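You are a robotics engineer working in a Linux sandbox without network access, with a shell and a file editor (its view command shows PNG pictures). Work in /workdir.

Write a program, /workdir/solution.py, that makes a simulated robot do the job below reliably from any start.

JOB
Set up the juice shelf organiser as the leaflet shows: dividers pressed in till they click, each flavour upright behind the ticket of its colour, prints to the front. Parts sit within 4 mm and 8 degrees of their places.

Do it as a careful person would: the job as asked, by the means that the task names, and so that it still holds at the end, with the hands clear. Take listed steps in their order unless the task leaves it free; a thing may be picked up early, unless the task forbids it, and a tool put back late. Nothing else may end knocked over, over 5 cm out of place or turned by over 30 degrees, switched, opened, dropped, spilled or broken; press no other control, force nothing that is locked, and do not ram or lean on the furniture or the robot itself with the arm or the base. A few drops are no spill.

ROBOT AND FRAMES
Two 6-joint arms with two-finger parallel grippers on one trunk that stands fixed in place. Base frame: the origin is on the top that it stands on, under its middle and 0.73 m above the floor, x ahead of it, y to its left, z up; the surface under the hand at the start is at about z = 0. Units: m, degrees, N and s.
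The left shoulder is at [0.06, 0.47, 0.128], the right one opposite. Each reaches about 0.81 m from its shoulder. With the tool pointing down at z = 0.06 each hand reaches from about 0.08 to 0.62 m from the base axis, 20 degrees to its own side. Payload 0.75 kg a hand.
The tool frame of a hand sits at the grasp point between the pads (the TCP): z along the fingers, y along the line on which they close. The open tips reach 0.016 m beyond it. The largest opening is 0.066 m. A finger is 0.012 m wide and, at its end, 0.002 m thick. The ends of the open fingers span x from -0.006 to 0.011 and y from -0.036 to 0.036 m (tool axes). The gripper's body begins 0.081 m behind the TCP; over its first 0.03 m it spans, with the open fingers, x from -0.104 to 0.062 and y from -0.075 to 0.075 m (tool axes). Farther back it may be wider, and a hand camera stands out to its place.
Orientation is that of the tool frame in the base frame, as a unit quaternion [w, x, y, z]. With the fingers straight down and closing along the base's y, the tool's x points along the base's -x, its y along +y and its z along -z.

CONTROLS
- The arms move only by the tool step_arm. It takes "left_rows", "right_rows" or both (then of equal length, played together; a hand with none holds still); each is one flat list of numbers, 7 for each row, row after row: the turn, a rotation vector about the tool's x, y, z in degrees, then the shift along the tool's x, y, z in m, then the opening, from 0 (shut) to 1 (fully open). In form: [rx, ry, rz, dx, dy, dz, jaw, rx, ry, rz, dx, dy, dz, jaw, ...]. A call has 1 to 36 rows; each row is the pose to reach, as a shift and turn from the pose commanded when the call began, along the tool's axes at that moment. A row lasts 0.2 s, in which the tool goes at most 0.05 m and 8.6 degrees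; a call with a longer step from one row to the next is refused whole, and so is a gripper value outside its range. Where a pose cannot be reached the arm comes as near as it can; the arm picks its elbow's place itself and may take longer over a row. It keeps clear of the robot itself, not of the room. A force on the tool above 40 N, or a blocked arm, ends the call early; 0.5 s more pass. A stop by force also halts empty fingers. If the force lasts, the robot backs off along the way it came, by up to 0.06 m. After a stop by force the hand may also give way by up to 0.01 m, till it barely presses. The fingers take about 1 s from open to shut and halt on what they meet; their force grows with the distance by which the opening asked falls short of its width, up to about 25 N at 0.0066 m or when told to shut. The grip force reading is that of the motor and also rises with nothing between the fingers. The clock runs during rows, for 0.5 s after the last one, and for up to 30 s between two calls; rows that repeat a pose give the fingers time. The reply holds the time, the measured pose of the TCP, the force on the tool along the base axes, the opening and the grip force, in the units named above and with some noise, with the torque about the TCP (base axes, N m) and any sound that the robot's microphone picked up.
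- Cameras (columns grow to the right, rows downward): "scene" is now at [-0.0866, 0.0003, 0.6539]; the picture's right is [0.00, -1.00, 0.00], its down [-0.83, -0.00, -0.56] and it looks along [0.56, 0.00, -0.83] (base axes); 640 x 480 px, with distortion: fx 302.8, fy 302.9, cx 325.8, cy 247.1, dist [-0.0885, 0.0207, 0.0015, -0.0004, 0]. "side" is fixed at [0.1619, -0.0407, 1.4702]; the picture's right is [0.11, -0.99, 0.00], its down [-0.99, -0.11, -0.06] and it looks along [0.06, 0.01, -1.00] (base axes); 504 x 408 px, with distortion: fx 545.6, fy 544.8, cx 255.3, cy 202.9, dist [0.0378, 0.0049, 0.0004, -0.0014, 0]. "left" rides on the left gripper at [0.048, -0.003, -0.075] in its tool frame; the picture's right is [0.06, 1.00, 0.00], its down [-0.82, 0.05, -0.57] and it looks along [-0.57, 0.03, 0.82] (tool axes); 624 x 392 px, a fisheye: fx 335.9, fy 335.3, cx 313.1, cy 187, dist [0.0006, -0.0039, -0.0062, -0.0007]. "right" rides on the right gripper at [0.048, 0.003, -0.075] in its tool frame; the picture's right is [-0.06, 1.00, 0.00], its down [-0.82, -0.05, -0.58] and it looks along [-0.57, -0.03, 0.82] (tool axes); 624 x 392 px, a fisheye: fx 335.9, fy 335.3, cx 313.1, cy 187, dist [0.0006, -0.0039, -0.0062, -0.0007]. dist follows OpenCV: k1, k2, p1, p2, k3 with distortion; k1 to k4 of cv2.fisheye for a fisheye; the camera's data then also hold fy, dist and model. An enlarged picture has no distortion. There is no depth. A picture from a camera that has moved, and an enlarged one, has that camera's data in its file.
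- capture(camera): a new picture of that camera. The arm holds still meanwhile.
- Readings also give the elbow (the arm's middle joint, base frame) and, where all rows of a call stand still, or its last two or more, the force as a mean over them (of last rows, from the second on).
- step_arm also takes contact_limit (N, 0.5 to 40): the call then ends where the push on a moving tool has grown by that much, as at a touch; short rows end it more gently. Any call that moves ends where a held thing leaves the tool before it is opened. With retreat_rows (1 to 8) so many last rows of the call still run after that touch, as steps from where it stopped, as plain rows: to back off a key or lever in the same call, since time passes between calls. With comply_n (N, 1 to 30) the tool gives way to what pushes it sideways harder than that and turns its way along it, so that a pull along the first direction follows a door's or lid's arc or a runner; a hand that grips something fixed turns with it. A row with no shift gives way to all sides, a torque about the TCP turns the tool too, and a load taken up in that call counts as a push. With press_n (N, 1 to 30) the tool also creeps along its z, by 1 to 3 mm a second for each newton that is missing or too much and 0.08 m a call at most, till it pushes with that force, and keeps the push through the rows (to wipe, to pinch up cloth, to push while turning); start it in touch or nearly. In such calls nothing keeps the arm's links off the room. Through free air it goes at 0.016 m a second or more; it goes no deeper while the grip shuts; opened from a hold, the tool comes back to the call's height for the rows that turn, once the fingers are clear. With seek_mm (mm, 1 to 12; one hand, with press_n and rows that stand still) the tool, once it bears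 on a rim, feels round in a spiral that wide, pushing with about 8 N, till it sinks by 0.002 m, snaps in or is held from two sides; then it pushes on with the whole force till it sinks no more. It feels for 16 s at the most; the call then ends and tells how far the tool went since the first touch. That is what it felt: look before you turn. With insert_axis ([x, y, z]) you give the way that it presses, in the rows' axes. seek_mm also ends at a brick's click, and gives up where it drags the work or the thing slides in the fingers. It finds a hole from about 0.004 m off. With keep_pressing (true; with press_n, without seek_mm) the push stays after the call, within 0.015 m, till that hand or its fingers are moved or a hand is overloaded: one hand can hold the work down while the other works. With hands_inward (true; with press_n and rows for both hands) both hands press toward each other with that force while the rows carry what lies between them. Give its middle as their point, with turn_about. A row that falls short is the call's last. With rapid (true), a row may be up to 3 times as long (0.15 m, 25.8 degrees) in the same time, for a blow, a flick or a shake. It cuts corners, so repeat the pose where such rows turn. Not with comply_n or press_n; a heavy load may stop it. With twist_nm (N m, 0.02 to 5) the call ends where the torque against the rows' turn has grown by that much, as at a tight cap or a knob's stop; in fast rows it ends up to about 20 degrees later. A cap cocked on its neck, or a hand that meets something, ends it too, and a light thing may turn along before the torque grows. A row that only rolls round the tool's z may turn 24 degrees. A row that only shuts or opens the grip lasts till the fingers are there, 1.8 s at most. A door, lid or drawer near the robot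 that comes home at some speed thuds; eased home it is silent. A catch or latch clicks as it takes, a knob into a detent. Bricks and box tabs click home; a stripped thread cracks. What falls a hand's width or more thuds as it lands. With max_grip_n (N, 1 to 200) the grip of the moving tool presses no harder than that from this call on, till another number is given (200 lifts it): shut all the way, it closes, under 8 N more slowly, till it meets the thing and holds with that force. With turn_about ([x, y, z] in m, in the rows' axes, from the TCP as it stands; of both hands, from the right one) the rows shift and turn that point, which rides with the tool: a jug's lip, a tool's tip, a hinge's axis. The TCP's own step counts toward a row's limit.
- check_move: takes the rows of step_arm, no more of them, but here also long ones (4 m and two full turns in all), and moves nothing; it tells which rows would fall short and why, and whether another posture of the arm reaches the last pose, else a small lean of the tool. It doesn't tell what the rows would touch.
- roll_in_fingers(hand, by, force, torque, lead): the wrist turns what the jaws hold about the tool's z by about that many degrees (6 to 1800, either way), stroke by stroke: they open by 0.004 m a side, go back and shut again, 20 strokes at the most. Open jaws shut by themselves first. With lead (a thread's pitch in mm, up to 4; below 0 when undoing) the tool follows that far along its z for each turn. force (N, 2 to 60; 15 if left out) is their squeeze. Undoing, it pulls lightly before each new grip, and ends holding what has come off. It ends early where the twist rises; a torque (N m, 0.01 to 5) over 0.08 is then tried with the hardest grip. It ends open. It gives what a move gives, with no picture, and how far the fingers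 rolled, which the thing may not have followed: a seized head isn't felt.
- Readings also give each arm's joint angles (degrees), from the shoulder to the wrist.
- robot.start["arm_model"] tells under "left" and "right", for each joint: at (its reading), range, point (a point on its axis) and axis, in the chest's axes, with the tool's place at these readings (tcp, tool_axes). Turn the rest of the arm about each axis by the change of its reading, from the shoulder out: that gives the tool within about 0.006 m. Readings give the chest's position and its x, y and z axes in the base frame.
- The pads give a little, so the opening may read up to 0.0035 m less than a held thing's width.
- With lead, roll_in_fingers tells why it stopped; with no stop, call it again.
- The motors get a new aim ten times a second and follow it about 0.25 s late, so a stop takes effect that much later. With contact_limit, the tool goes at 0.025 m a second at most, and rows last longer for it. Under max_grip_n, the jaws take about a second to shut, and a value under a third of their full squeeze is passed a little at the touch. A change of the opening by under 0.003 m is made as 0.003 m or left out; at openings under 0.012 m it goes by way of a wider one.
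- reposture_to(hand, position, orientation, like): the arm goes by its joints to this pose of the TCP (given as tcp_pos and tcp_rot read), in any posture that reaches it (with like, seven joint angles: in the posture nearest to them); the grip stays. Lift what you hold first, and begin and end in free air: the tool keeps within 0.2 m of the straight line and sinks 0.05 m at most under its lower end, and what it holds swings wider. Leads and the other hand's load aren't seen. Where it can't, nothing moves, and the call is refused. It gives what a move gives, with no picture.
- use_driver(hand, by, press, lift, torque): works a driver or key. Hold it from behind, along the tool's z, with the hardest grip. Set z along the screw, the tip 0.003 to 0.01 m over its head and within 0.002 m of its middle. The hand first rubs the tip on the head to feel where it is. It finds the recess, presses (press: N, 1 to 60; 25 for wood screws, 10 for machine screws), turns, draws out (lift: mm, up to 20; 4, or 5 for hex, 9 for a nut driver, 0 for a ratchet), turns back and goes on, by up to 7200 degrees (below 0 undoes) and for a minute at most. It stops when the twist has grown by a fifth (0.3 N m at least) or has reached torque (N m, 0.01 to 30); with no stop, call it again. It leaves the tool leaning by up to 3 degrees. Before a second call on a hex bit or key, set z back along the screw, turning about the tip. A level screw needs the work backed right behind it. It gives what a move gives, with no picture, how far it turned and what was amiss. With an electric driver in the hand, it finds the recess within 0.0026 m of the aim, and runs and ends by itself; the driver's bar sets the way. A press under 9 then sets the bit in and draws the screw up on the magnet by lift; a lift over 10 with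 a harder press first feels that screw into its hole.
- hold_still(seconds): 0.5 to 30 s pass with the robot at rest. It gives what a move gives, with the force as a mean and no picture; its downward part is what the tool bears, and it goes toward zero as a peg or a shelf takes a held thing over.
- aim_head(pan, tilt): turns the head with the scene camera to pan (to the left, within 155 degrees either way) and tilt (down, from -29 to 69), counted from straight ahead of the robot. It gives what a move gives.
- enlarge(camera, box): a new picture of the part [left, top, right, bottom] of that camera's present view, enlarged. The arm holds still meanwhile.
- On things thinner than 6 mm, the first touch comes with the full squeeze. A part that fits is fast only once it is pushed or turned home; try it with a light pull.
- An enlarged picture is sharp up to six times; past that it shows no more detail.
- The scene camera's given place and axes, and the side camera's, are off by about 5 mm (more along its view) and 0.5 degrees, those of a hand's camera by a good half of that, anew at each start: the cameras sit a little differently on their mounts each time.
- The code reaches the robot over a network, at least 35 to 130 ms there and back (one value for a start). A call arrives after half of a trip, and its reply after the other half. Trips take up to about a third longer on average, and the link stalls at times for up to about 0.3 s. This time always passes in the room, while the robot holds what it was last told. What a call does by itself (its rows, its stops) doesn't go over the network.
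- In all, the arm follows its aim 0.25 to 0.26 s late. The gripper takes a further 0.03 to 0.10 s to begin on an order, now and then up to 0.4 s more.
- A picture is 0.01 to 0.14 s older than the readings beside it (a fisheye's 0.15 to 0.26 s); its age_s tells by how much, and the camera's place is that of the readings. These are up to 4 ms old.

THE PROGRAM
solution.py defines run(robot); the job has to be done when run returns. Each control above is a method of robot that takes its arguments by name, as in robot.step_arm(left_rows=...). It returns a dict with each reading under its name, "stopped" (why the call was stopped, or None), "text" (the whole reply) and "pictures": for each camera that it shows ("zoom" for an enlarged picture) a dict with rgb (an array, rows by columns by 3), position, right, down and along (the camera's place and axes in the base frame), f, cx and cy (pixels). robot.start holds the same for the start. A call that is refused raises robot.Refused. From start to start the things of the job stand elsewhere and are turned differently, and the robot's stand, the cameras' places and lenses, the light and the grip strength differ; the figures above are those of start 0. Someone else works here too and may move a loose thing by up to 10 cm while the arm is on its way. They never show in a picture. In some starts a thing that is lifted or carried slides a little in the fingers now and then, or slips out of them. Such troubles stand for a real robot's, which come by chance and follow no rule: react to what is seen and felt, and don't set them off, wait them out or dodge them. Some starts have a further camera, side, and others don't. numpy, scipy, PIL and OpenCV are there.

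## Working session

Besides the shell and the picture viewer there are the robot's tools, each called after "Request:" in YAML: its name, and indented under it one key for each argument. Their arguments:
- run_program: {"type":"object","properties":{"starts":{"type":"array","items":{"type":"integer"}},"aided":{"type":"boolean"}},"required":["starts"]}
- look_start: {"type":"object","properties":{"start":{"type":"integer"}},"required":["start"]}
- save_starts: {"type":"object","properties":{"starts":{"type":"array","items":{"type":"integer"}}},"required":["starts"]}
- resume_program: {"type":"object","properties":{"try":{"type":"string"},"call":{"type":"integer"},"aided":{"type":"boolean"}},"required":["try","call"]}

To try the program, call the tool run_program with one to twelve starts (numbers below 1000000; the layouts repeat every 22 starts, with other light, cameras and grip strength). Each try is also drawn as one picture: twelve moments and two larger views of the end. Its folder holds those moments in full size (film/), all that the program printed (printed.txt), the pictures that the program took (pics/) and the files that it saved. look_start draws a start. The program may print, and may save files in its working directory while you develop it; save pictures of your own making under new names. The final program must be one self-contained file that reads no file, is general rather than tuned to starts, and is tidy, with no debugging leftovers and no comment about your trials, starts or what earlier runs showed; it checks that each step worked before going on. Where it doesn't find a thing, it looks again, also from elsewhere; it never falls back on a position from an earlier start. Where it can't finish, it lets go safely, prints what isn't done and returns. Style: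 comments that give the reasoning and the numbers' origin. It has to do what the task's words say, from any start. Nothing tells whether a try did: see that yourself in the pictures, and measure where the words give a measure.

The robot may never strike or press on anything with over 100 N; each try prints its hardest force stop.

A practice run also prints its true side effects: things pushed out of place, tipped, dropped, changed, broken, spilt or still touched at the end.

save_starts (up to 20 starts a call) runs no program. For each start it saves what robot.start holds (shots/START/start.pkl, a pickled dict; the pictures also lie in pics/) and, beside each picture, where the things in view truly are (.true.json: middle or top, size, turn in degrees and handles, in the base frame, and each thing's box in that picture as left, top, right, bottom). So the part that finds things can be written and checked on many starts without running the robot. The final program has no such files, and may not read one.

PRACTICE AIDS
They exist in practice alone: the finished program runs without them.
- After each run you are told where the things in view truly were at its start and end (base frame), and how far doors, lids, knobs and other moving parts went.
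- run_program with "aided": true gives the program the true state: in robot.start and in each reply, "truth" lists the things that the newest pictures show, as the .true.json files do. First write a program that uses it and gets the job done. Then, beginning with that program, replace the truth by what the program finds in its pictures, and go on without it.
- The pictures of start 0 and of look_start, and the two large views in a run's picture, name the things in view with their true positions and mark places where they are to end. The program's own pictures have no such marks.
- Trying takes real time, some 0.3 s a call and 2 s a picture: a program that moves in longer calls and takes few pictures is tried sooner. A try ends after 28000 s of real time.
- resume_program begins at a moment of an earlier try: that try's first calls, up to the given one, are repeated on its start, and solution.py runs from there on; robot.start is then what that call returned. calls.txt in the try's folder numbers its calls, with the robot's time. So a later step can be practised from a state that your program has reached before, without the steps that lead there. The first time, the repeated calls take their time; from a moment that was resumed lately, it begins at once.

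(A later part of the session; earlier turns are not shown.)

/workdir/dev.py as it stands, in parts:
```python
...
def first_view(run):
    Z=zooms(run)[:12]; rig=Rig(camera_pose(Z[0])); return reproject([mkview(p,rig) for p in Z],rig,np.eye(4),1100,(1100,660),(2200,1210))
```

```bash
cd /workdir; ./ev 038_start55 | cut -c1-130; ./ev 038_start56 | grep -v check | cut -c1-130; grep -h "PULL\|BARRED" runs/038*/log.txt; ./lg 038_start55 560 700 | cut -c1-170 | grep -v " f \| look " | head -40
```

```text
130  lower divider False [259.3 -15.8] lean 1 [-0.5 6.8 8.3 0.9 0.4 -0.0] [-33.3 6.3] TRUE [-33.6 9.2]
231  check back stop False 0.0 mm 0.0 [-66.0 36.0] TRUE [-60.5 35.3]
231  : the back stop didn't stay
244  search [('back stop', '[287.0 -57.0]', '4', '0.33')] 0
465  check back guava True 1.6 mm 0.8 [-65.1 -2.0] TRUE [-65.1 -2.7]
513  check back litchi True 2.4 mm 0.8 [1.8 0.5] TRUE [1.0 0.2]
552  check back orange True 2.3 mm 0.6 [65.7 1.2] TRUE [65.3 1.7]
568  : the fingers missed the guava
588  : the guava isn't where it was
601  search [('guava', '[291.4 -544.3]', '86', '0.69')] 0
616  : the fingers missed the guava
759  search [('guava', '[275.4 -543.3]', '88', '0.75')] 0
773  Not done: front guava, front litchi carton, front orange carton
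230  STOPPED step_arm stopped in row 9 (left hand): the held thing left the tool; the commanded pose is now the measured
230  : stopped in row 9 (left hand): the held thing left the tool; the commanded pose is now the measured one
244  search [('back stop', '[583.3 300.9]', '90', '0.70')] 0
363  STOPPED step_arm stopped in row 7 (right hand): the held thing left the tool; the commanded pose is now the measure
363  : stopped in row 7 (right hand): the held thing left the tool; the commanded pose is now the measured one
377  search [('guava', '[596.5 -329.9]', '90', '0.76')] 0
696  The organiser is set up.
593 1347 PULL orange carton True
568 1250  gripped 54.6 [-0.3 0.1 -1.4 0.3 0.1 -0.1]
568 1250 PRINT Looking again: the fingers missed the guava carton
582 1259 survey missing []
584 1268  look_at guava carton [0.0 0 0 0 0 0] share -0.29
586 1275  look_at guava carton [1.2 2.5 -7.4 -2.3 -0.6 0] share 0.81
588 1283  look_at guava carton [0.0 0 0 0 0 0] share 04
588 1283 PRINT Looking again: the guava carton isn't where it was
601 1289  search [('guava carton', '[291.4 -544.3 27.0]', '86', '0.69')] 0
601 1289 survey missing []
603 1300  look_at guava carton [0.0 0 0 0 0 0] share -0.12
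605 1306  look_at guava carton [-0.8 1.1 -2.3 0.2 -2.0 0.6] share 0.49
607 1314  look_at guava carton [-0.2 1.0 -3.3 0 -0.4 177.3] share 0.13
608 1314 grip right guava carton [289.8 -538.9 23.5] at [0.0 0 64.0] w 37 lean 48 open 55
616 1334  gripped 54.6 [0 0.7 0.1 0.1 0 -0.2]
616 1334 PRINT Looking again: the fingers missed the guava carton
630 1343 survey missing []
632 1353  look_at guava carton [0.0 0 0 0 0 0] share -0.40
635 1364  look_at guava carton [1.2 -0.5 2.0 1.4 -2.0 2.5] share 0.51
638 1376 grip right guava carton [288.0 -540.9 24.5] at [0.0 0 64.0] w 37 lean 46 open 55
646 1396  gripped 54.9 [0.6 -0.8 -0.5 0 -0.1 -0.2]
646 1396 PRINT Looking again: the fingers missed the guava carton
660 1405 survey missing []
662 1414  look_at guava carton [-1.8 -1.2 -2.5 3.2 2.5 5.2] share 0.44
663 1414 grip right guava carton [283.6 -538.3 23.3] at [0.0 0 64.0] w 37 lean 39 open 55
671 1435  gripped 55.2 [0.1 0 -1.1 -0.2 0 0]
671 1435 PRINT Looking again: the fingers missed the guava carton
685 1444 survey missing []
687 1453  look_at guava carton [-1.1 0 -1.5 2.3 0.9 -0.1] share 0.35
688 1453 grip right guava carton [281.3 -536.5 23.1] at [0.0 0 64.0] w 37 lean 40 open 55
697 1475  gripped 54.6 [-1.1 -0.9 -0.2 0.3 0.3 -0.1]
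697 1475 PRINT Looking again: the fingers missed the guava carton
```

```bash
cd /workdir; ./lg 038_start55 552 570 | cut -c1-170 | grep -v " f \| look "; ./lg 038_start55 697 780 | cut -c1-170 | grep -v " f \| look "; ls runs/038_start55/dbg | awk -F_ '$1>=552' | grep jpg | tr '\n' ' '; python3 - <<'E'
import cv2,numpy as np,glob
d='/workdir/runs/038_start55/'
fs=[f for f in sorted(glob.glob(d+'dbg/*_at0.jpg')) if 553<int(f.split('/')[-1][:4])<700]
ims=[cv2.resize(cv2.imread(f),(400,400)) for f in [fs[0],fs[1],fs[3],fs[6],fs[-2],fs[-1]]]
cv2.imwrite('/workdir/v/a.jpg',np.vstack([np.hstack(ims[:3]),np.hstack(ims[3:])]))
E
```

```text
552 1204  sight 0.62 2
552 1204  check back orange carton True 2.3 mm 0.6 deg [65.7 1.2 75.6] TRUE [65.3 1.7 76.0] yaw 0 tilt 0
555 1215  look_at guava carton [0.0 0 0 0 0 0] share -0.48
557 1221  look_at guava carton [-1.5 -0.5 -3.0 -0.3 -0.5 0.3] share 0.82
559 1228 grip right guava carton [296.7 -549.4 25.5] at [0.0 0 64.0] w 37 lean 45 open 55
568 1250  gripped 54.6 [-0.3 0.1 -1.4 0.3 0.1 -0.1]
568 1250 PRINT Looking again: the fingers missed the guava carton
697 1475  gripped 54.6 [-1.1 -0.9 -0.2 0.3 0.3 -0.1]
697 1475 PRINT Looking again: the fingers missed the guava carton
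711 1484 survey missing []
713 1493  look_at guava carton [1.8 -2.1 2.2 0.4 -0.3 -2.4] share 0.63
714 1493 grip right guava carton [278.6 -538.5 21.5] at [0.0 0 64.0] w 37 lean 29 open 55
721 1512  gripped 54.9 [0.3 0 -0.2 -0.1 -0.1 -0.4]
721 1512 PRINT Looking again: the fingers missed the guava carton
735 1520 survey missing []
737 1529  look_at guava carton [-0.9 0.1 -2.0 1.0 0.1 -0.1] share 0.49
738 1529 grip right guava carton [277.8 -536.3 22.2] at [0.0 0 64.0] w 37 lean 29 open 55
745 1547  gripped 54.6 [0.3 -0.7 -0.6 0 0.1 -0.1]
745 1547 PRINT Looking again: the fingers missed the guava carton
759 1555  search [('guava carton', '[275.4 -543.3 25.6]', '88', '0.75')] 0
759 1555 survey missing []
761 1565  look_at guava carton [0 -2.4 -8.5 2.7 1.1 178.6] share 02
762 1565 grip right guava carton [275.2 -534.7 23.4] at [0.0 0 64.0] w 37 lean 59 open 55
771 1588  gripped 54.6 [0.9 0.3 -0.3 -0.1 -0.2 -0.1]
771 1588 PRINT Looking again: the fingers missed the guava carton
773 1598 PRINT Not done: front guava carton, front litchi carton, front orange carton
0552_check0.jpg 0552_check1.jpg 0555_at0.jpg 0557_at0.jpg 0582_survey0.jpg 0584_at0.jpg 0586_at0.jpg 0588_at0.jpg 0601_survey0.jpg 0603_at0.jpg 0605_at0.jpg 0607_at0.jpg 0630_survey0.jpg 0632_at0.jpg 0635_at0.jpg 0660_survey0.jpg 0662_at0.jpg 0685_survey0.jpg 0687_at0.jpg 0711_survey0.jpg 0713_at0.jpg 0735_survey0.jpg 0737_at0.jpg 0759_survey0.jpg 0761_at0.jpg 
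```

View /workdir/v/a.jpg

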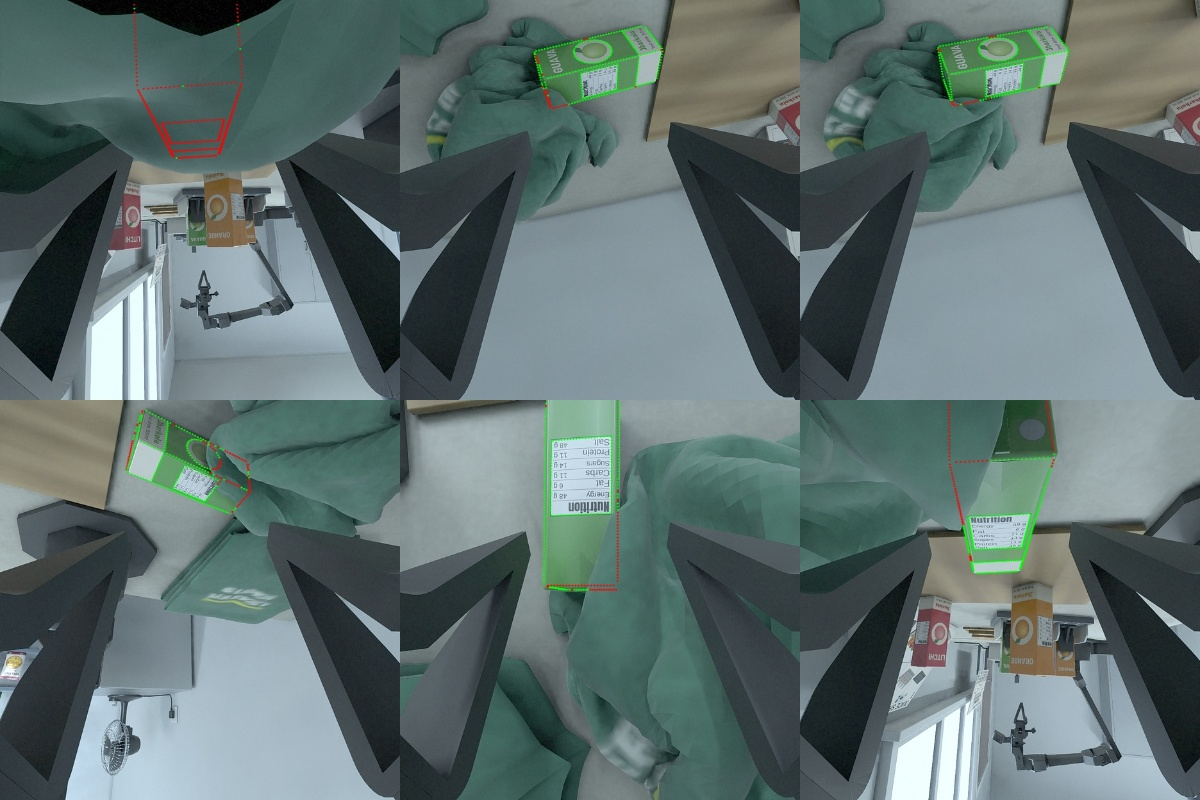

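```bash
cd /workdir; cat > exp/s14.py <<'E'
from dev import *
ims=[]
for r in ('038_start55','034_start43','037_start51','025_start28','029_start36','031_start38'):
    v=first_view(r); im=v.rgb[330:1010,1400:2200][:,:,::-1]; ims.append(cv2.resize(im,(470,400),interpolation=cv2.INTER_AREA))
cv2.imwrite('/workdir/v/a.jpg',np.vstack([np.hstack(ims[:3]),np.hstack(ims[3:])]))
E
./py exp/s14.py; grep -n "^def \|^class " src/d_find.py src/b_vision.py | cut -c1-150; grep -n "def tints" -A28 src/*.py | cut -d- -f3- ; grep -n "^def covered" -A10 src/*.py| cut -d- -f3-
```

```text
src/d_find.py:4:class Rig:
src/d_find.py:11:def reproject(views, rig, mount, f, centre, size):
src/d_find.py:32:def top_view(view, pixel, z):
src/d_find.py:45:def in_reach(point):
src/d_find.py:49:def search_flat(view, shape, z, turns, count, span=(-0.72, 0.72)):
src/d_find.py:75:def lies_flat(body, metres=0.02, radians=5 * DEG):
src/d_find.py:80:def best_fit(view, shape, poses, others, name, reaches=(10, 6, 3, 3)):
src/d_find.py:93:def jiggled(view, fit, others):
src/d_find.py:107:def moved_for(view, body, camera):
src/d_find.py:113:def find_deck(view, others=()):
src/d_find.py:120:def stock_on(T):
src/d_find.py:126:def wood_view(view):
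src/d_find.py:130:def find_tray_and_board(view, others):
src/d_find.py:148:def level_camera(view, fits):
src/d_find.py:164:def leaflet_pose(x, y, yaw):
src/d_find.py:168:def find_leaflet(view, others):
src/d_find.py:183:def tints(view):
src/d_find.py:213:def silhouette(view, body, canvas, value=1, scale=1.0, origin=(0, 0)):
src/d_find.py:222:def gaps_under(points, supports):
src/d_find.py:236:def rests(body, supports, spread=0.5 * MM):
src/d_find.py:240:def turns_about_z(ups, step, span=360):
src/d_find.py:250:def all_round(count):
src/d_find.py:256:def face_ups(shape):
src/d_find.py:268:def attitudes(shape):
src/d_find.py:278:def marks_of(shape):
src/d_find.py:284:def aspects(shape):
src/d_find.py:309:def match_aspects(view, shape, like, unseen, seed, level, count):
src/d_find.py:355:def alike(shape, A, B):
src/d_find.py:361:def tint_agreement(view, body, others):
src/d_find.py:375:def evidence(views, body, others):
src/d_find.py:393:def unsteadiness(body, supports):
src/d_find.py:402:def settle_fit(views, body, others, supports, reaches=(8, 6, 4, 3, 3)):
src/d_find.py:410:def level_at(place, supports):
src/d_find.py:416:def rested(view, shape, T, supports):
src/d_find.py:425:def fit_near(view, shape, tint, seed, others, supports, unseen, count=12):
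src/d_find.py:436:def seeds(view, like, size, floor):
src/d_find.py:447:def covered(view, bodies):
src/d_find.py:454:def find_loose(view, shape, wanted, others, supports):
src/d_find.py:482:def small_things(view, bodies):
src/d_find.py:486:def fallen_poses(view, seeds_, plate, others):
src/d_find.py:498:def find_fallen(view, before, plate, others, close=None):
src/d_find.py:536:def best_of(views, body, starts, others, beliefs, reaches=(10, 6, 4, 3, 3)):
src/d_find.py:551:def in_slot(body):
src/d_find.py:555:def fit_in_hole(views, body, T, others, metres=0.7 * MM):
src/d_find.py:562:def turn_dot_back(view, carton, others):
src/d_find.py:578:def read_ticket(view, ticket, others):
src/d_find.py:598:def flavours_at(view, patches, blockers):
src/d_find.py:608:def patch_on(T, xs, y, zs):
src/d_find.py:612:def seen_share(view, body, others):
src/d_find.py:619:def find_again(view, flat, others):
src/b_vision.py:4:class Solid:
src/b_vision.py:24:def block(x0, x1, y0, y1, z0, z1, radius=0.0):
src/b_vision.py:31:def prism(half_width, outline, radius=0.0):
src/b_vision.py:37:def frame_lines(middle, u, v, shade=0):
src/b_vision.py:45:class Shape:
src/b_vision.py:90:def depth_in(planes, points):
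src/b_vision.py:95:class Body:
src/b_vision.py:116:def hidden(points, eye, bodies, owner=None, pieces=None):
src/b_vision.py:144:def camera_pose(picture):
src/b_vision.py:150:class View:
src/b_vision.py:195:def lookup(image, uv):
src/b_vision.py:204:class Outline:
src/b_vision.py:278:def near_to(item, T, metres, radians):
src/b_vision.py:285:def align(views, seen, others, free, beliefs, reaches=(12, 6, 3, 3), most=500):
src/b_vision.py:334:def support(views, body, others, within=1.3):
src/b_vision.py:345:def edge_maps(image, plain):
src/b_vision.py:359:def edge_bins(outward, shade):
src/b_vision.py:364:def slide(view, seen, others, reach, rolls=(0.0,), scales=(1.0,), count=1):
src/d_find.py:183:def tints(view):
    """How much each pixel looks like each flavour, like wood, and like a black back stop (0 to 1)."""
    if "tints" not in view.made:
        image = cv2.GaussianBlur(view.rgb.astype(np.float32) + 1, (0, 0), 1.0)
        # White is the colour of the bright, dull pixels, which are mostly the top's.
        few = image[::5, ::5]
        dull = few[cv2.cvtColor(few, cv2.COLOR_RGB2HSV)[..., 1] < 0.25]
        dull = dull if len(dull) > 50 else few.reshape(-1, 3)
        white = np.median(dull[dull.sum(1) >= np.percentile(dull.sum(1), 65)], axis=0)
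        hue, rich, light = cv2.split(cv2.cvtColor(image / white, cv2.COLOR_RGB2HSV))

        def above(x, middle, width):
            return np.clip((x - middle) / width + 0.5, 0, 1)

        def hues(middle, half):
            return above(half, np.abs((hue - middle + 180) % 360 - 180), 8)

        # Wood has the hue of the orange cartons; they are richer by 0.3, whatever the camera makes of both.
        warm = hues(32, 17) * above(rich, 0.22, 0.08)
        wood = rich[(warm > 0.5) & (rich < 0.66)]
        orange = above(rich, (np.median(wood) if len(wood) > 0.02 * rich.size else 0.46) + 0.22, 0.08)
        lit = above(light, 0.4, 0.15)
        view.made["tints"] = dict(
            guava=hues(103, 25) * above(rich, 0.33, 0.1) * lit, litchi=hues(350, 20) * above(rich, 0.42, 0.1) * lit,
            orange=warm * orange * above(light, 0.55, 0.15), wood=warm * (1 - orange),
            stop=(1 - above(light, 0.42, 0.16)) * (1 - hues(150, 50) * above(rich, 0.25, 0.1)) *
            (1 - above(rich * light, 0.11, 0.05)))
    return view.made["tints"]

src/d_find.py:447:def covered(view, bodies):
    canvas = np.zeros(view.rgb.shape[:2], np.float32)
    for body in bodies:
        silhouette(view, body, canvas)
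    return canvas


def find_loose(view, shape, wanted, others, supports):
    """Looks for cartons or back stops; `wanted` lists their tints.  The plainest is taken first, and what it covers
    no longer counts for or against the rest, so that half-hidden things are found too."""
    wanted, found, tried = list(wanted), [], []
```

View /workdir/v/a.jpg

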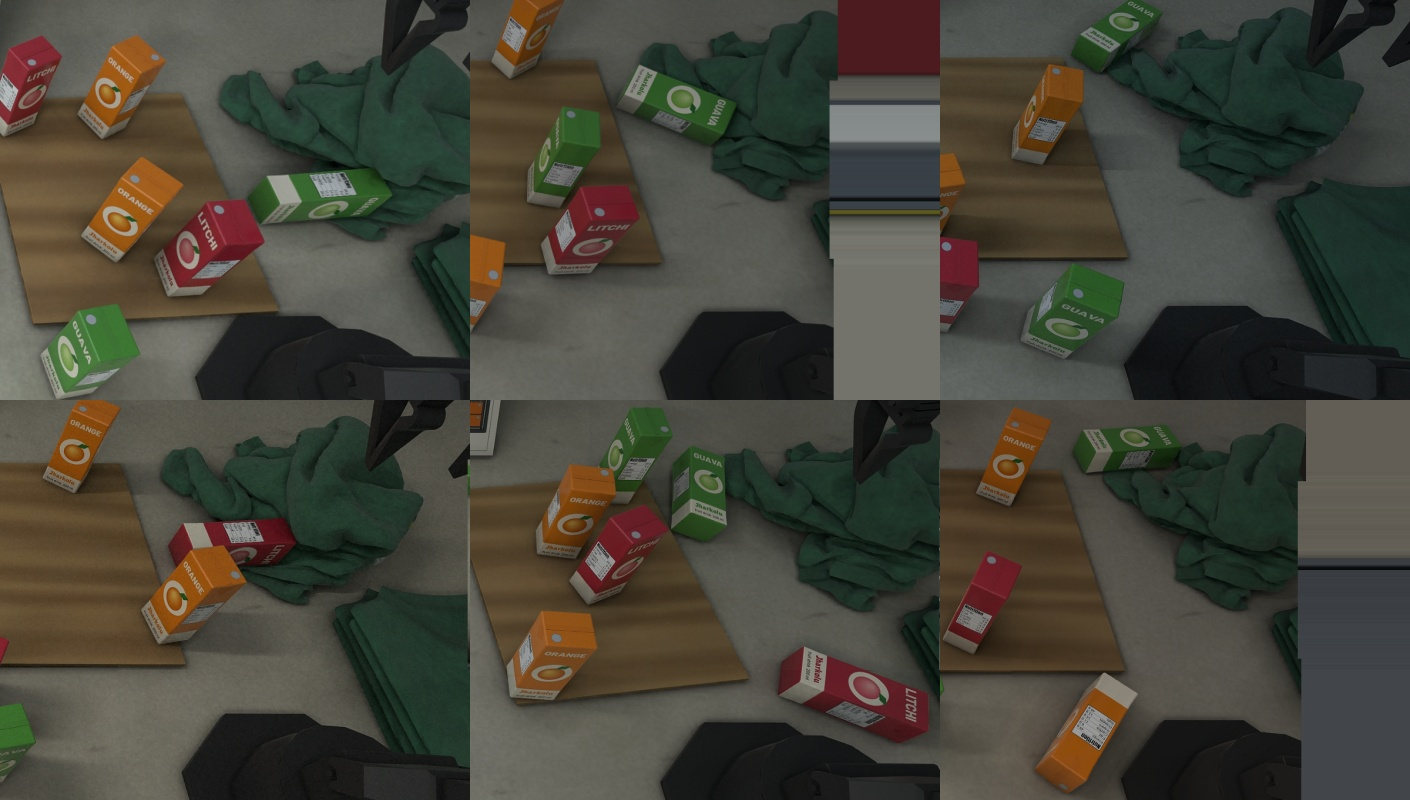

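```bash
cd /workdir && wc -l src/*.py && cat src/i_plan.py
```

```text
    96 src/a_math.py
   400 src/b_vision.py
   123 src/c_parts.py
   625 src/d_find.py
    58 src/e_clear.py
   305 src/f_arm.py
    99 src/g_route.py
   477 src/h_world.py
   371 src/i_plan.py
   504 src/j_work.py
  3058 total
# ------------------------------------------------------------------ grips

# The tool's pose in the thing's frame, the width between the pads, how much less good it is than the best,
# and whether the thing may be set into the deck with it.
Grip = collections.namedtuple("Grip", "tool width cost final")
# How a hand gets to a thing and away with it: its opening, how far it backs off empty, the shifts that lift the
# thing clear, and how tight all that is.
Access = collections.namedtuple("Access", "opening back lifts cost")
Move = collections.namedtuple("Move", "cost arm body grip goal access")

# Where each part can be pinched: the point (mm), the closing axis, the width (mm), the cost, and whether final.
# All but the first of a plate's are for when it has fallen; a ticket's two widths, 46 and 50, may then be mixed up.
PINCHES = {
    CARTON: [((0, 0, 99), EX, 46.5, 0, True), ((0, 0, 99), EY, 37, 0.3, False)] +
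            [((0, 0, z), axis, width, cost, False) for z, cost in ((64, 0.3), (54, 0.5), (22, 0.5))
             for axis, width in ((EX, 46), (EY, 37))],
    STOP: [((0, -12, 62), EY, 4, 0, True), ((0, -12, 65), EY, 4, 0.1, True), ((0, -12, 60), EX, 36, 0.4, True), ((0, -3, 25), EX, 6, 0.5, True)] +
          [((x, -12, 62), EY, 4, 0.2, True) for x in (-8, 8)] +
          [((0, y, z), EX, 36, 0.7, True) for y in (-13.5, -10.2) for z in (60, 42)] +
          [((0, 0, 5), EX, 16, 1.0, False), ((0, 4, 13), EX, 36, 1.0, False), ((0, 0, 5), EY, 22, 1.0, False)],
    DIVIDER: [((0, 0, 35), EX, 4, 0, True)] +
             [((0, y, 26), axis, width, 0.5, False) for y in (-44, 44) for axis, width in ((EX, 4), (EZ, 52))],
    TICKET: [((0, 0, 32), EY, 4, 0, True)] + [((x, 0, z), EY, 4, 0.3, False) for x, z in ((0, 14), (-12, 23), (12, 23))] +
            [((0, 0, 23), axis, 48.5, 0.5, False) for axis in (EX, EZ)],
}
# A carton of 0.2 kg needs 2 N or so; a hard grip would dent it.
SQUEEZE = collections.defaultdict(lambda: 200, {CARTON: 9})
# A plate's edges are aimed at with the very tips, which keeps these 2 mm off the top if it lies flat.
SHORT_OF_EDGES = 3 * MM


def by_edges(shape, width):
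    return shape in PLATES and width > 10 * MM


def from_above(tool):
    """Whether a tool on an upright thing leans little enough to set that into the deck."""
    return tool[2, 2] < -math.cos(52 * DEG)


@functools.lru_cache(maxsize=None)
def grips(shape):
    """Each pinch from all round its closing axis, as far as the fingers and the palm stay clear of the thing.
    It is less good if they wouldn't when 2.5 mm too low."""
    found, thing = [], Pieces([Body(shape, np.eye(4))])
    for point, axis, width, cost, final in PINCHES[shape]:
        first = -EZ if axis[2] == 0 else -EX
        for y, angle in itertools.product((axis, -axis), np.radians(np.arange(0, 360, 10))):
            z = rot(axis * angle) @ first
            R = np.array([np.cross(y, z), y, z]).T
            tool = pose(R, np.array(point) * MM - R @ PADS - z * SHORT_OF_EDGES * by_edges(shape, width * MM))
            if min(thing.gap(hand_bodies(tool, (width + more) * MM)) for more in (2, 8)) > 0:
                tight = thing.gap(hand_bodies(shift(z=-2.5 * MM) @ tool, (width + 2) * MM)) < 0
                found.append(Grip(tool, width * MM, cost + 0.3 * tight, final and from_above(tool)))
    return found


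def stance_costs(arm, shape, poses, tools):
    """How awkward it is for an arm to have a thing at some poses with the tool at some poses on it, whatever is
    around; infinite where it can't be.  The two arrays are broadcast against each other."""
    tools = poses @ tools
    lean = np.arccos(np.clip(-tools[..., 2, 2], -1, 1))
    spare = np.minimum(arm.spare(tools), arm.spare(shift(z=0.035) @ tools))
    # Pads hardly resist a swing, so a carton has to hang under them or be held at its middle.
    lever = np.linalg.norm((tools @ np.r_[PADS, 1] - poses @ np.r_[shape.middle, 1])[..., :2], axis=-1)
    possible = (lean < 72 * DEG) & (spare > 0) & ((lever < 11 * MM) | (shape is not CARTON))
    short = (shape is CARTON) * (arm.spare(shift(z=TALLEST) @ tools) < 0)  # it can't be lifted over another one
    return np.where(possible, lean_cost(lean) + 0.6 * np.maximum(0, 1 - spare / (15 * DEG)) + 0.35 * short, math.inf)


@functools.lru_cache(maxsize=None)
def airy_poses(shape):
    """Poses in all attitudes midway between the arms, in the head's view and well over the cartons."""
    return np.array([pose(R, place - R @ shape.middle) for R in turns_about_z(all_round(50), 20)
                     for place in np.array([(0.24, 0, 0.23), (0.32, 0, 0.23)])])


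def lean_cost(lean):
    return 0.6 * (lean / (45 * DEG)) ** 2


def access(space, body, grip, T, plays, reserve=0.0):
    """The Access to a thing at T, or None.  The fingers open by the best of the `plays` on each side.
    The arm has to have `reserve` metres of its reach left."""
    arm, tool, own = space.arm, T @ grip.tool, Pieces([body.at(T)])
    q, openings = arm.joints(tool), [min(FULL_OPENING, grip.width + 2 * play * MM) for play in plays]
    if q is None or space.gap(q, grip.width) < 0.2 * MM or space.arm_gap(q, openings[0]) < 4 * MM:
        return None

    def reached(pose_):
        there = arm.joints(shift(*reserve * unit((pose_ - arm.shoulder)[:3, 3])) @ pose_)
        return there is not None and np.abs(there - q).max() < 60 * DEG and space.arm_gap(there, openings[0]) > 4 * MM

    # A thing that has swung in the pads may seem to run into the fingers.
    grace = 2 * MM - min(0, own.gap(hand_bodies(tool, openings[-1])))
    room = [min(space.hand_gap(tool, w), (w - grip.width) / 2, own.gap(hand_bodies(tool, w)) + grace) for w in openings]
    opening, gap = next((w, r) for w, r in zip(openings, room) if r > max(room) - 0.4 * MM)
    if gap < 0.2 * MM:
        return None
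    for back in np.array([15, 30, 45, 60, 80, 100, 125]) * MM:
        there = tool @ shift(z=-back)
        free = min(space.hand_gap(there, opening), own.gap(hand_bodies(there, opening)) + grace)
        if free < min(gap, 2 * MM) - MM or not reached(there):
            return None
        if back > 0.04 and free > 11 * MM:
            break
    else:
        return None

    def gaps(offset):
        moved = shift(*offset)
        return space.things.each_gap(hand_bodies(moved @ tool, grip.width) + [body.at(moved @ T)])

    # Nothing may come nearer to the thing than it is to begin with, or than 2 mm, give or take 1 mm.
    floor = np.minimum(gaps(0 * EZ), 2 * MM) - MM
    sideways = [rot(EZ * (yaw_of(T) + k * math.pi / 2)) @ EX * 0.02 for k in range(4)]
    for up in np.array([14, 27, 40, 54, 75, 100, 135])[:, None] * MM * EZ:
        if (gaps(up) < floor).any() or not reached(shift(*up) @ tool):
            return None
        for lifts in [[up]] + [[up, up + step] for step in sideways] if up[2] > 0.02 else ():
            if gaps(lifts[-1]).min() > 11.5 * MM and (len(lifts) == 1 or (gaps(sum(lifts) / 2) >= floor).all() and
                                                      reached(shift(*lifts[-1]) @ tool)):
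                return Access(opening, back, lifts, 0.25 * max(0, 5 - gap / MM))
    return None


# ------------------------------------------------------------------ choosing moves

TAKING, LEAVING = (9, 6, 4, 2.5), (4, 2.5)  # mm of play on each side of a thing


class Planner:
    def __init__(self, world):
        self.world = world
        self.failures = collections.Counter()  # makes the next try a different one
        self.used_spots = collections.defaultdict(list)  # if a thing has to be set aside again, that spot was no good

    def best(self, bodies, goals, final, arms=None, without=()):
        """The best Move of one of the bodies to one of the goals (cost, pose), or None."""
        extras, poses = np.array([cost for cost, _ in goals]), np.reshape([T for _, T in goals], (-1, 4, 4))
        takes = []
        for arm, body in itertools.product(arms or self.world.arms, bodies if goals else ()):
            choices = [grip for grip in ([arm.grip] if arm.held else grips(body.shape)) if grip.final or not final]
            if not choices or arm.held is not body and (arm.held or body not in self.world.things):
                continue
            tools, costs = np.array([grip.tool for grip in choices]), np.zeros(len(choices))
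            if not arm.held:
                # Of equal grips, that is better which the hand is already turned for.
                turned = np.arccos(np.clip((np.sum(arm.T[:3, :3] * (body.T @ tools)[:, :3, :3], (1, 2)) - 1) / 2, -1, 1))
                costs = (stance_costs(arm, body.shape, body.T, tools) + 0.3 * np.minimum(1, turned / (30 * DEG)) +
                         [grip.cost + self.failures[body, id(grip)] for grip in choices])
            space = self.world.own_space(arm, body, *without)
            takes += [(costs[k] + extras + stance_costs(arm, body.shape, poses, tools[k]), space, body, choices[k])
                      for k in np.flatnonzero(costs < math.inf)]
        best, tried = Move(math.inf, *[None] * 5), 0
        for costs, space, body, grip in sorted(takes, key=lambda take: take[0].min()):
            if costs.min() >= best.cost or tried > 50:
                break
            way = None if space.arm.held else access(space, body, grip, body.T, TAKING)
            if way or space.arm.held:
                # The thing may turn out to sit otherwise in the fingers, for which some reach is kept in hand.
                costs, tried, reserve = costs + (way.cost if way else 0), tried + 1, 7 * MM if way else 0
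                for k in np.argsort(costs)[:12 if way else None]:
                    there = costs[k] < best.cost and access(space, body, grip, poses[k], LEAVING, reserve)
                    if there and costs[k] + there.cost < best.cost:
                        best = Move(costs[k] + there.cost, space.arm, body, grip, poses[k], way)
        return best if best.arm else None

    def free_poses(self, body, ups, kept_clear):
        """Poses of a thing, each with a cost, that have room around them and lie wholly on the top or on one plate."""
        world, cell = self.world, 5 * MM
        origin = np.array([REACHED[0][0], REACHED[1][0]])
        taken = np.zeros([int(np.ptp(span) / cell) for span in REACHED[::-1]], np.uint8)
        pedestals = [arm.bodies()[0] for arm in world.arms]
        for other in world.bodies(body) + world.fixed + pedestals + self.used_spots[body] + list(kept_clear):
            for k, solid in enumerate(other.shape.solids):
                hull = cv2.convexHull(np.round((apply(other.T, solid.core)[:, :2] - origin) / cell).astype(np.int32))
                if k == 0 and other in (world.tray, world.board):
                    cv2.polylines(taken, [hull], True, 1)
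                else:
                    cv2.fillConvexPoly(taken, hull, 1)
        distances = cv2.distanceTransform(1 - taken, cv2.DIST_L2, 5) * cell

        def room(points):
            return lookup(distances, (np.reshape(points, (1, -1, 2)) - origin) / cell).min()

        # Both arms work well within these bounds, and the cloths lie beyond them.
        spots = sorted((15 * max(0, 0.08 - room((x, y))) + 1.5 * math.dist((x, y), body.middle[:2]), x, y)
                       for x, y in itertools.product(np.arange(0.12, 0.47, 0.01), np.arange(-0.38, 0.385, 0.01))
                       if room((x, y)) > 0.032 and 0.2 < min(math.dist((x, y), arm.shoulder[:2, 3]) for arm in world.arms) < 0.5)
        chosen, poses = [], []
        for cost, x, y in spots:
            if len(chosen) < 10 and all(math.dist((x, y), other) > 0.06 for other in chosen):
                chosen.append((x, y))
                for R in turns_about_z(ups, 30):
                    place = np.array([x, y, level_at((x, y), world.flats) - (body.shape.rim @ R[2]).min()])
                    T = pose(R, place - R @ body.shape.middle * [1, 1, 0])
                    moved = apart(T, body.T)[0] > 0.02 or apart(T, body.T)[1] > 20 * DEG
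                    if moved and room(apply(T, body.shape.rim[::5])[:, :2]) > 0.01:
                        poses.append((cost, T))
        return poses

    def raising_costs(self, body, poses):
        """How awkward it would be to stand a thing up again if it lay at each of some poses."""
        handy = [grip for grip in grips(body.shape) if grip.tool[2, 2] < -0.6]
        tools, spaces = np.array([grip.tool for grip in handy]), [self.world.own_space(arm, body) for arm in self.world.arms]
        own = [grip.cost + lean_cost(math.acos(min(1, -grip.tool[2, 2]))) for grip in handy]
        for T in poses:
            costs = np.array([own + stance_costs(space.arm, body.shape, T, tools) for space in spaces])
            costs[:, np.abs(tools[:, :3, 1] @ T[2, :3]) > 0.3] = math.inf  # one finger would have to get under it
            best = zip(*np.unravel_index(np.argsort(costs, axis=None)[:4], costs.shape))
            yield next((costs[a, k] for a, k in best if costs[a, k] < 2.5 and all(
                spaces[a].hand_gap(T @ tools[k] @ shift(z=-back), handy[k].width + 0.012) > 2 * MM for back in (0, 0.05))), math.inf)

    def aside(self, body, kept_clear=(), without=(), arms=None):
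        """A Move that stands a thing on a free spot, or failing that, lays it down so that it can be stood up.
        A plate can stand only in a slot; one that has fallen is just lifted, in any grip that can be had."""
        if body.fallen:
            return self.best([body], [(0, shift(z=0.06) @ body.T)], False, arms, without)
        if body.shape in PLATES:
            return self.best([body], [(0, T) for T in self.world.tray_slots(body.shape)], True, arms, without)
        move = self.best([body], self.free_poses(body, [EZ], kept_clear), False, arms, without)
        if not move:
            goals = self.free_poses(body, face_ups(body.shape), kept_clear)
            costs = self.raising_costs(body, [T for _, T in goals])
            move = self.best([body], [(a + b, T) for (a, T), b in zip(goals, costs) if b < math.inf], False, arms, without)
        return move

    def pull(self, body, arms=None):
        """A Move that pulls a lying carton out by one end, for when the hand can't get at its middle, or None.
        That end is raised by 12 mm, to clear the board's edge, and the other end trails."""
        moves, up, others = [], 12 * MM * EZ, Pieces(self.world.bodies(body, self.world.board) + self.world.fixed)
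        for arm in arms or self.world.arms:
            space = self.world.own_space(arm, body)
            for grip in grips(CARTON):
                tool = body.T @ grip.tool
                end, lean = (apply(tool, PADS) - body.middle) * [1, 1, 0], math.acos(min(1, max(0, -tool[2, 2])))
                way = np.linalg.norm(end) > 0.03 and lean < 55 * DEG and access(space, body, grip, body.T, TAKING)
                for angle in (0, -25, 25) if way else ():
                    step = rot(EZ * angle * DEG) @ unit(end) * 0.06
                    path = [shift(*up + step * share) @ body.T for share in (0.3, 0.65, 1)]
                    if others.gap([body.at(T) for T in path]) > 0 and all(access(space, body, grip, T, TAKING) for T in path):
                        # A grip well clear of the guard, and one that the hand is turned for, will last through the next look.
                        cost = (way.cost + lean_cost(lean) + abs(angle) / 80 + self.failures[body, id(grip)] -
                                40 * space.arm_gap(arm.joints(tool), way.opening) + min(0.5, apart(arm.T, tool)[1]))
                        moves.append(Move(cost, arm, body, grip, shift(*step) @ body.T, way._replace(lifts=[up, up + step])))
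        return min(moves, key=lambda move: move.cost, default=None)

    def in_the_air(self, arm, poses, costs):
        """Of some poses with costs, the best few to which an arm can bring what it holds, and its joints for each."""
        costs, space = costs + stance_costs(arm, arm.held.shape, poses, arm.grip.tool), self.world.own_space(arm)
        for k in np.argsort(costs)[:8]:
            q = arm.joints(poses[k] @ arm.grip.tool) if costs[k] < math.inf else None
            if q is not None and space.gap(q, arm.opening, arm.load) > 0.02:
                yield costs[k], poses[k], q

    def handover(self, giver, goals):
        """A Move in which the other hand takes a held plate by its faces, at best so that it can go on to one of the
        goals (cost, pose), or None.  The Move's goal is where the hands meet."""
        world, body, taker, moves = self.world, giver.held, self.world.other(giver), []
        poses, extras, ends = airy_poses(body.shape), *(np.array(column) for column in zip(*goals))
        way = Access(22 * MM, 0.075, [], 0)
        hand = Pieces([b for back in (0, 0.02, 0.05) for b in hand_bodies(giver.grip.tool @ shift(z=-back), giver.opening + 0.012)])
        for grip in (grip for grip in grips(body.shape) if not by_edges(body.shape, grip.width)):
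            gaps = [hand.gap(hand_bodies(grip.tool @ shift(z=-back), way.opening)) for back in (0, 0.03, way.back)]
            if min(gaps) < 3 * MM or gaps[-1] < 12 * MM:
                continue
            onward = extras + stance_costs(taker, body.shape, ends, grip.tool) if grip.final else []
            onward = next((onward[k] for k in np.argsort(onward) if onward[k] < 3 and
                           access(world.own_space(taker), body, grip, ends[k], LEAVING, 12 * MM)), 3)
            cost = onward + grip.cost + self.failures[body, id(grip)] + max(0, 1 - min(gaps) / (12 * MM))
            moves.append((cost + stance_costs(taker, body.shape, poses, grip.tool), grip))
        held = stance_costs(giver, body.shape, poses, giver.grip.tool)
        for costs, grip in sorted(moves, key=lambda move: (move[0] + held).min())[:20]:
            for cost, T, q in self.in_the_air(giver, poses, costs):
                space = Space(taker, world.bodies() + world.fixed + giver.arm_bodies(q))
                path = [taker.joints(T @ grip.tool @ shift(z=-back)) for back in (-0.01, way.back + 0.01)]
                if all(there is not None and space.gap(there, way.opening) > 0.015 for there in path):
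                    return Move(cost, taker, body, grip, T, way)
        return None

    @staticmethod
    def swept(move):
        """The hand and its load at steps of their way, where they take a thing and where they leave it."""
        bodies = []
        for T, step in itertools.product((move.body.T, move.goal), np.linspace(0, 0.06, 4)):
            bodies += hand_bodies(T @ move.grip.tool @ shift(z=-step), min(FULL_OPENING, move.grip.width + 8 * MM))
            bodies += [move.body.at(shift(z=step) @ T)]
        return bodies

    def burdens(self, body, loose):
        """The loose things that lie or lean on a body."""
        touching = Pieces([b for b in loose if b is not body]).near([body], 3 * MM)
        return [b for b in touching if unsteadiness(b, [f for f in self.world.flats if f is not body]) > 2 * MM]

    # -- the deck

    def ticket_reach(self, T):
        """How far the arm by the tray has to reach to the tickets' slots in a deck at T, while any are on the tray.
        Leaning the hand doesn't help there, since it can lean only in the ticket's plane."""
        world = self.world
        if all(body.on is world.deck for body in world.things if body.shape is TICKET):
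            return 0.0
        shoulder = min((arm.parts()[0][:2, 3] for arm in world.arms), key=lambda p: math.dist(p, world.tray.middle[:2]))
        return max(math.dist(shoulder, apply(T, (x * MM, -66 * MM, 0))[:2]) for x in LANES)

    def is_handy(self, T):
        return (0.19 < T[0, 3] < 0.255 and abs(T[1, 3]) < 0.055 and abs(math.sin(yaw_of(T))) < math.sin(17 * DEG) and
                self.ticket_reach(T) < 0.568)

    def work_places(self):
        """Poses of the deck, with costs, in which both arms reach all of it with the tool nearly upright: its long
        side points away from the robot, midway between the shoulders and as near as the head's post allows."""
        places = [(4 * abs(x - 0.22) + 8 * abs(y) + abs(yaw) / 40, flat_pose(x, y, 0, yaw * DEG + flip))
                  for x in (0.205, 0.22, 0.24) for y in (-0.04, -0.025, -0.012, 0, 0.012, 0.025, 0.04)
                  for yaw in (-12, 0, 12) for flip in (0, math.pi)]
        return [(cost + 8 * max(0, self.ticket_reach(T) - 0.52), T) for cost, T in places if self.ticket_reach(T) < 0.555]

    def deck_way(self, loose):
        """The poses along which to slide the deck to a work place, and the loose things that are in the way."""
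        world, start, options = self.world, self.world.deck.T, []
        riders = [b for b in world.things if b.on is world.deck and b not in loose]
        hard = Pieces(world.bodies(world.deck, *loose, *riders) + world.fixed)
        floor = np.minimum(hard.each_gap([world.deck]), 9 * MM) - 2 * MM
        for cost, goal in self.work_places():
            angle = wrap(yaw_of(goal) - yaw_of(start))
            for pivot in (None, goal[:2, 3], start[:2, 3], (0.22, -0.03), (0.22, 0.03), (0.27, 0), (0.32, 0)):
                way = [start, goal] if pivot is None else [start, *(flat_pose(*pivot, 0, yaw_of(T)) for T in (start, goal)), goal]
                length = sum(apart(a, b)[0] for a, b in zip(way, way[1:]))
                options.append((cost + 0.25 * abs(angle) + length, way))
        best = (math.inf, None, [])
        for cost, way in sorted(options, key=lambda o: o[0]):
            if cost >= best[0]:
                break
            poses = [nudge(a, between(a, b) * t) for a, b in zip(way, way[1:])
                     for t in np.linspace(0, 1, 2 + int((apart(a, b)[0] + 0.14 * apart(a, b)[1]) / 0.012))[1:]]
            if all((hard.each_gap([world.deck.at(T)]) >= floor).all() for T in poses):
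                met = Pieces(loose).near([world.deck.at(T) for T in [start] + poses], 12 * MM)
                if cost + 0.8 * len(met) < best[0]:
                    best = (cost + 0.8 * len(met), poses, met)
        return best[1:]

    def deck_grip(self, poses, loose):
        """An arm and a Grip for sliding the deck, and the loose things that are in the hand's way.
        The fingers go 9 mm into two of the sockets, or pinch a divider that has clicked in."""
        world, deck = self.world, self.world.deck
        choices = [Grip(shift(x * MM, 36 * MM, 10 * MM) @ turn(EX, lean * DEG) @ pointing_down(0, 0, 0, side * math.pi / 2) @
                        shift(*-PADS), 49.4 * MM, abs(lean) / 20, False)
                   for x in (-33, 33) for side in (-1, 1) for lean in (0, -10, 10, -20, 20)]
        options = [(arm, grip, None) for arm in world.arms for grip in choices]
        for body in world.things:
            if body.on is deck and body.shape is DIVIDER and body not in loose:
                options += [(arm, grip._replace(tool=inv(deck.T) @ body.T @ grip.tool, cost=1), body)
                            for arm in world.arms for grip in grips(DIVIDER) if grip.tool[2, 2] < -0.9]
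        found = []
        for arm, grip, handle in options:
            if arm.held:
                continue
            opening = grip.width + 7 * MM
            tools = [T @ grip.tool for T in [shift(z=0.05) @ deck.T, deck.T] + poses[::2] + [shift(z=0.05) @ poses[-1]]]
            path = [arm.joints(T) for T in tools]
            if any(q is None for q in path) or np.abs(np.diff(path, axis=0)).max() > 40 * DEG:
                continue
            riders = [b for b in world.things if b.on is deck and b not in loose]
            space = world.own_space(arm, deck, *loose, *riders)
            if (Pieces([b for b in riders if b is not handle]).gap(hand_bodies(tools[1], opening)) > MM and
                    all(space.gap(q, opening) > 3 * MM for q in path)):
                met = Pieces(loose).near([b for T in tools for b in hand_bodies(T, opening)], 8 * MM)
                spare = arm.spare(np.array(tools)).min()
                found.append((grip.cost + 2 * len(met) + max(0, 1 - spare / (20 * DEG)), arm, grip, met))
        return min(found, key=lambda f: f[0])[1:] if found else None
```

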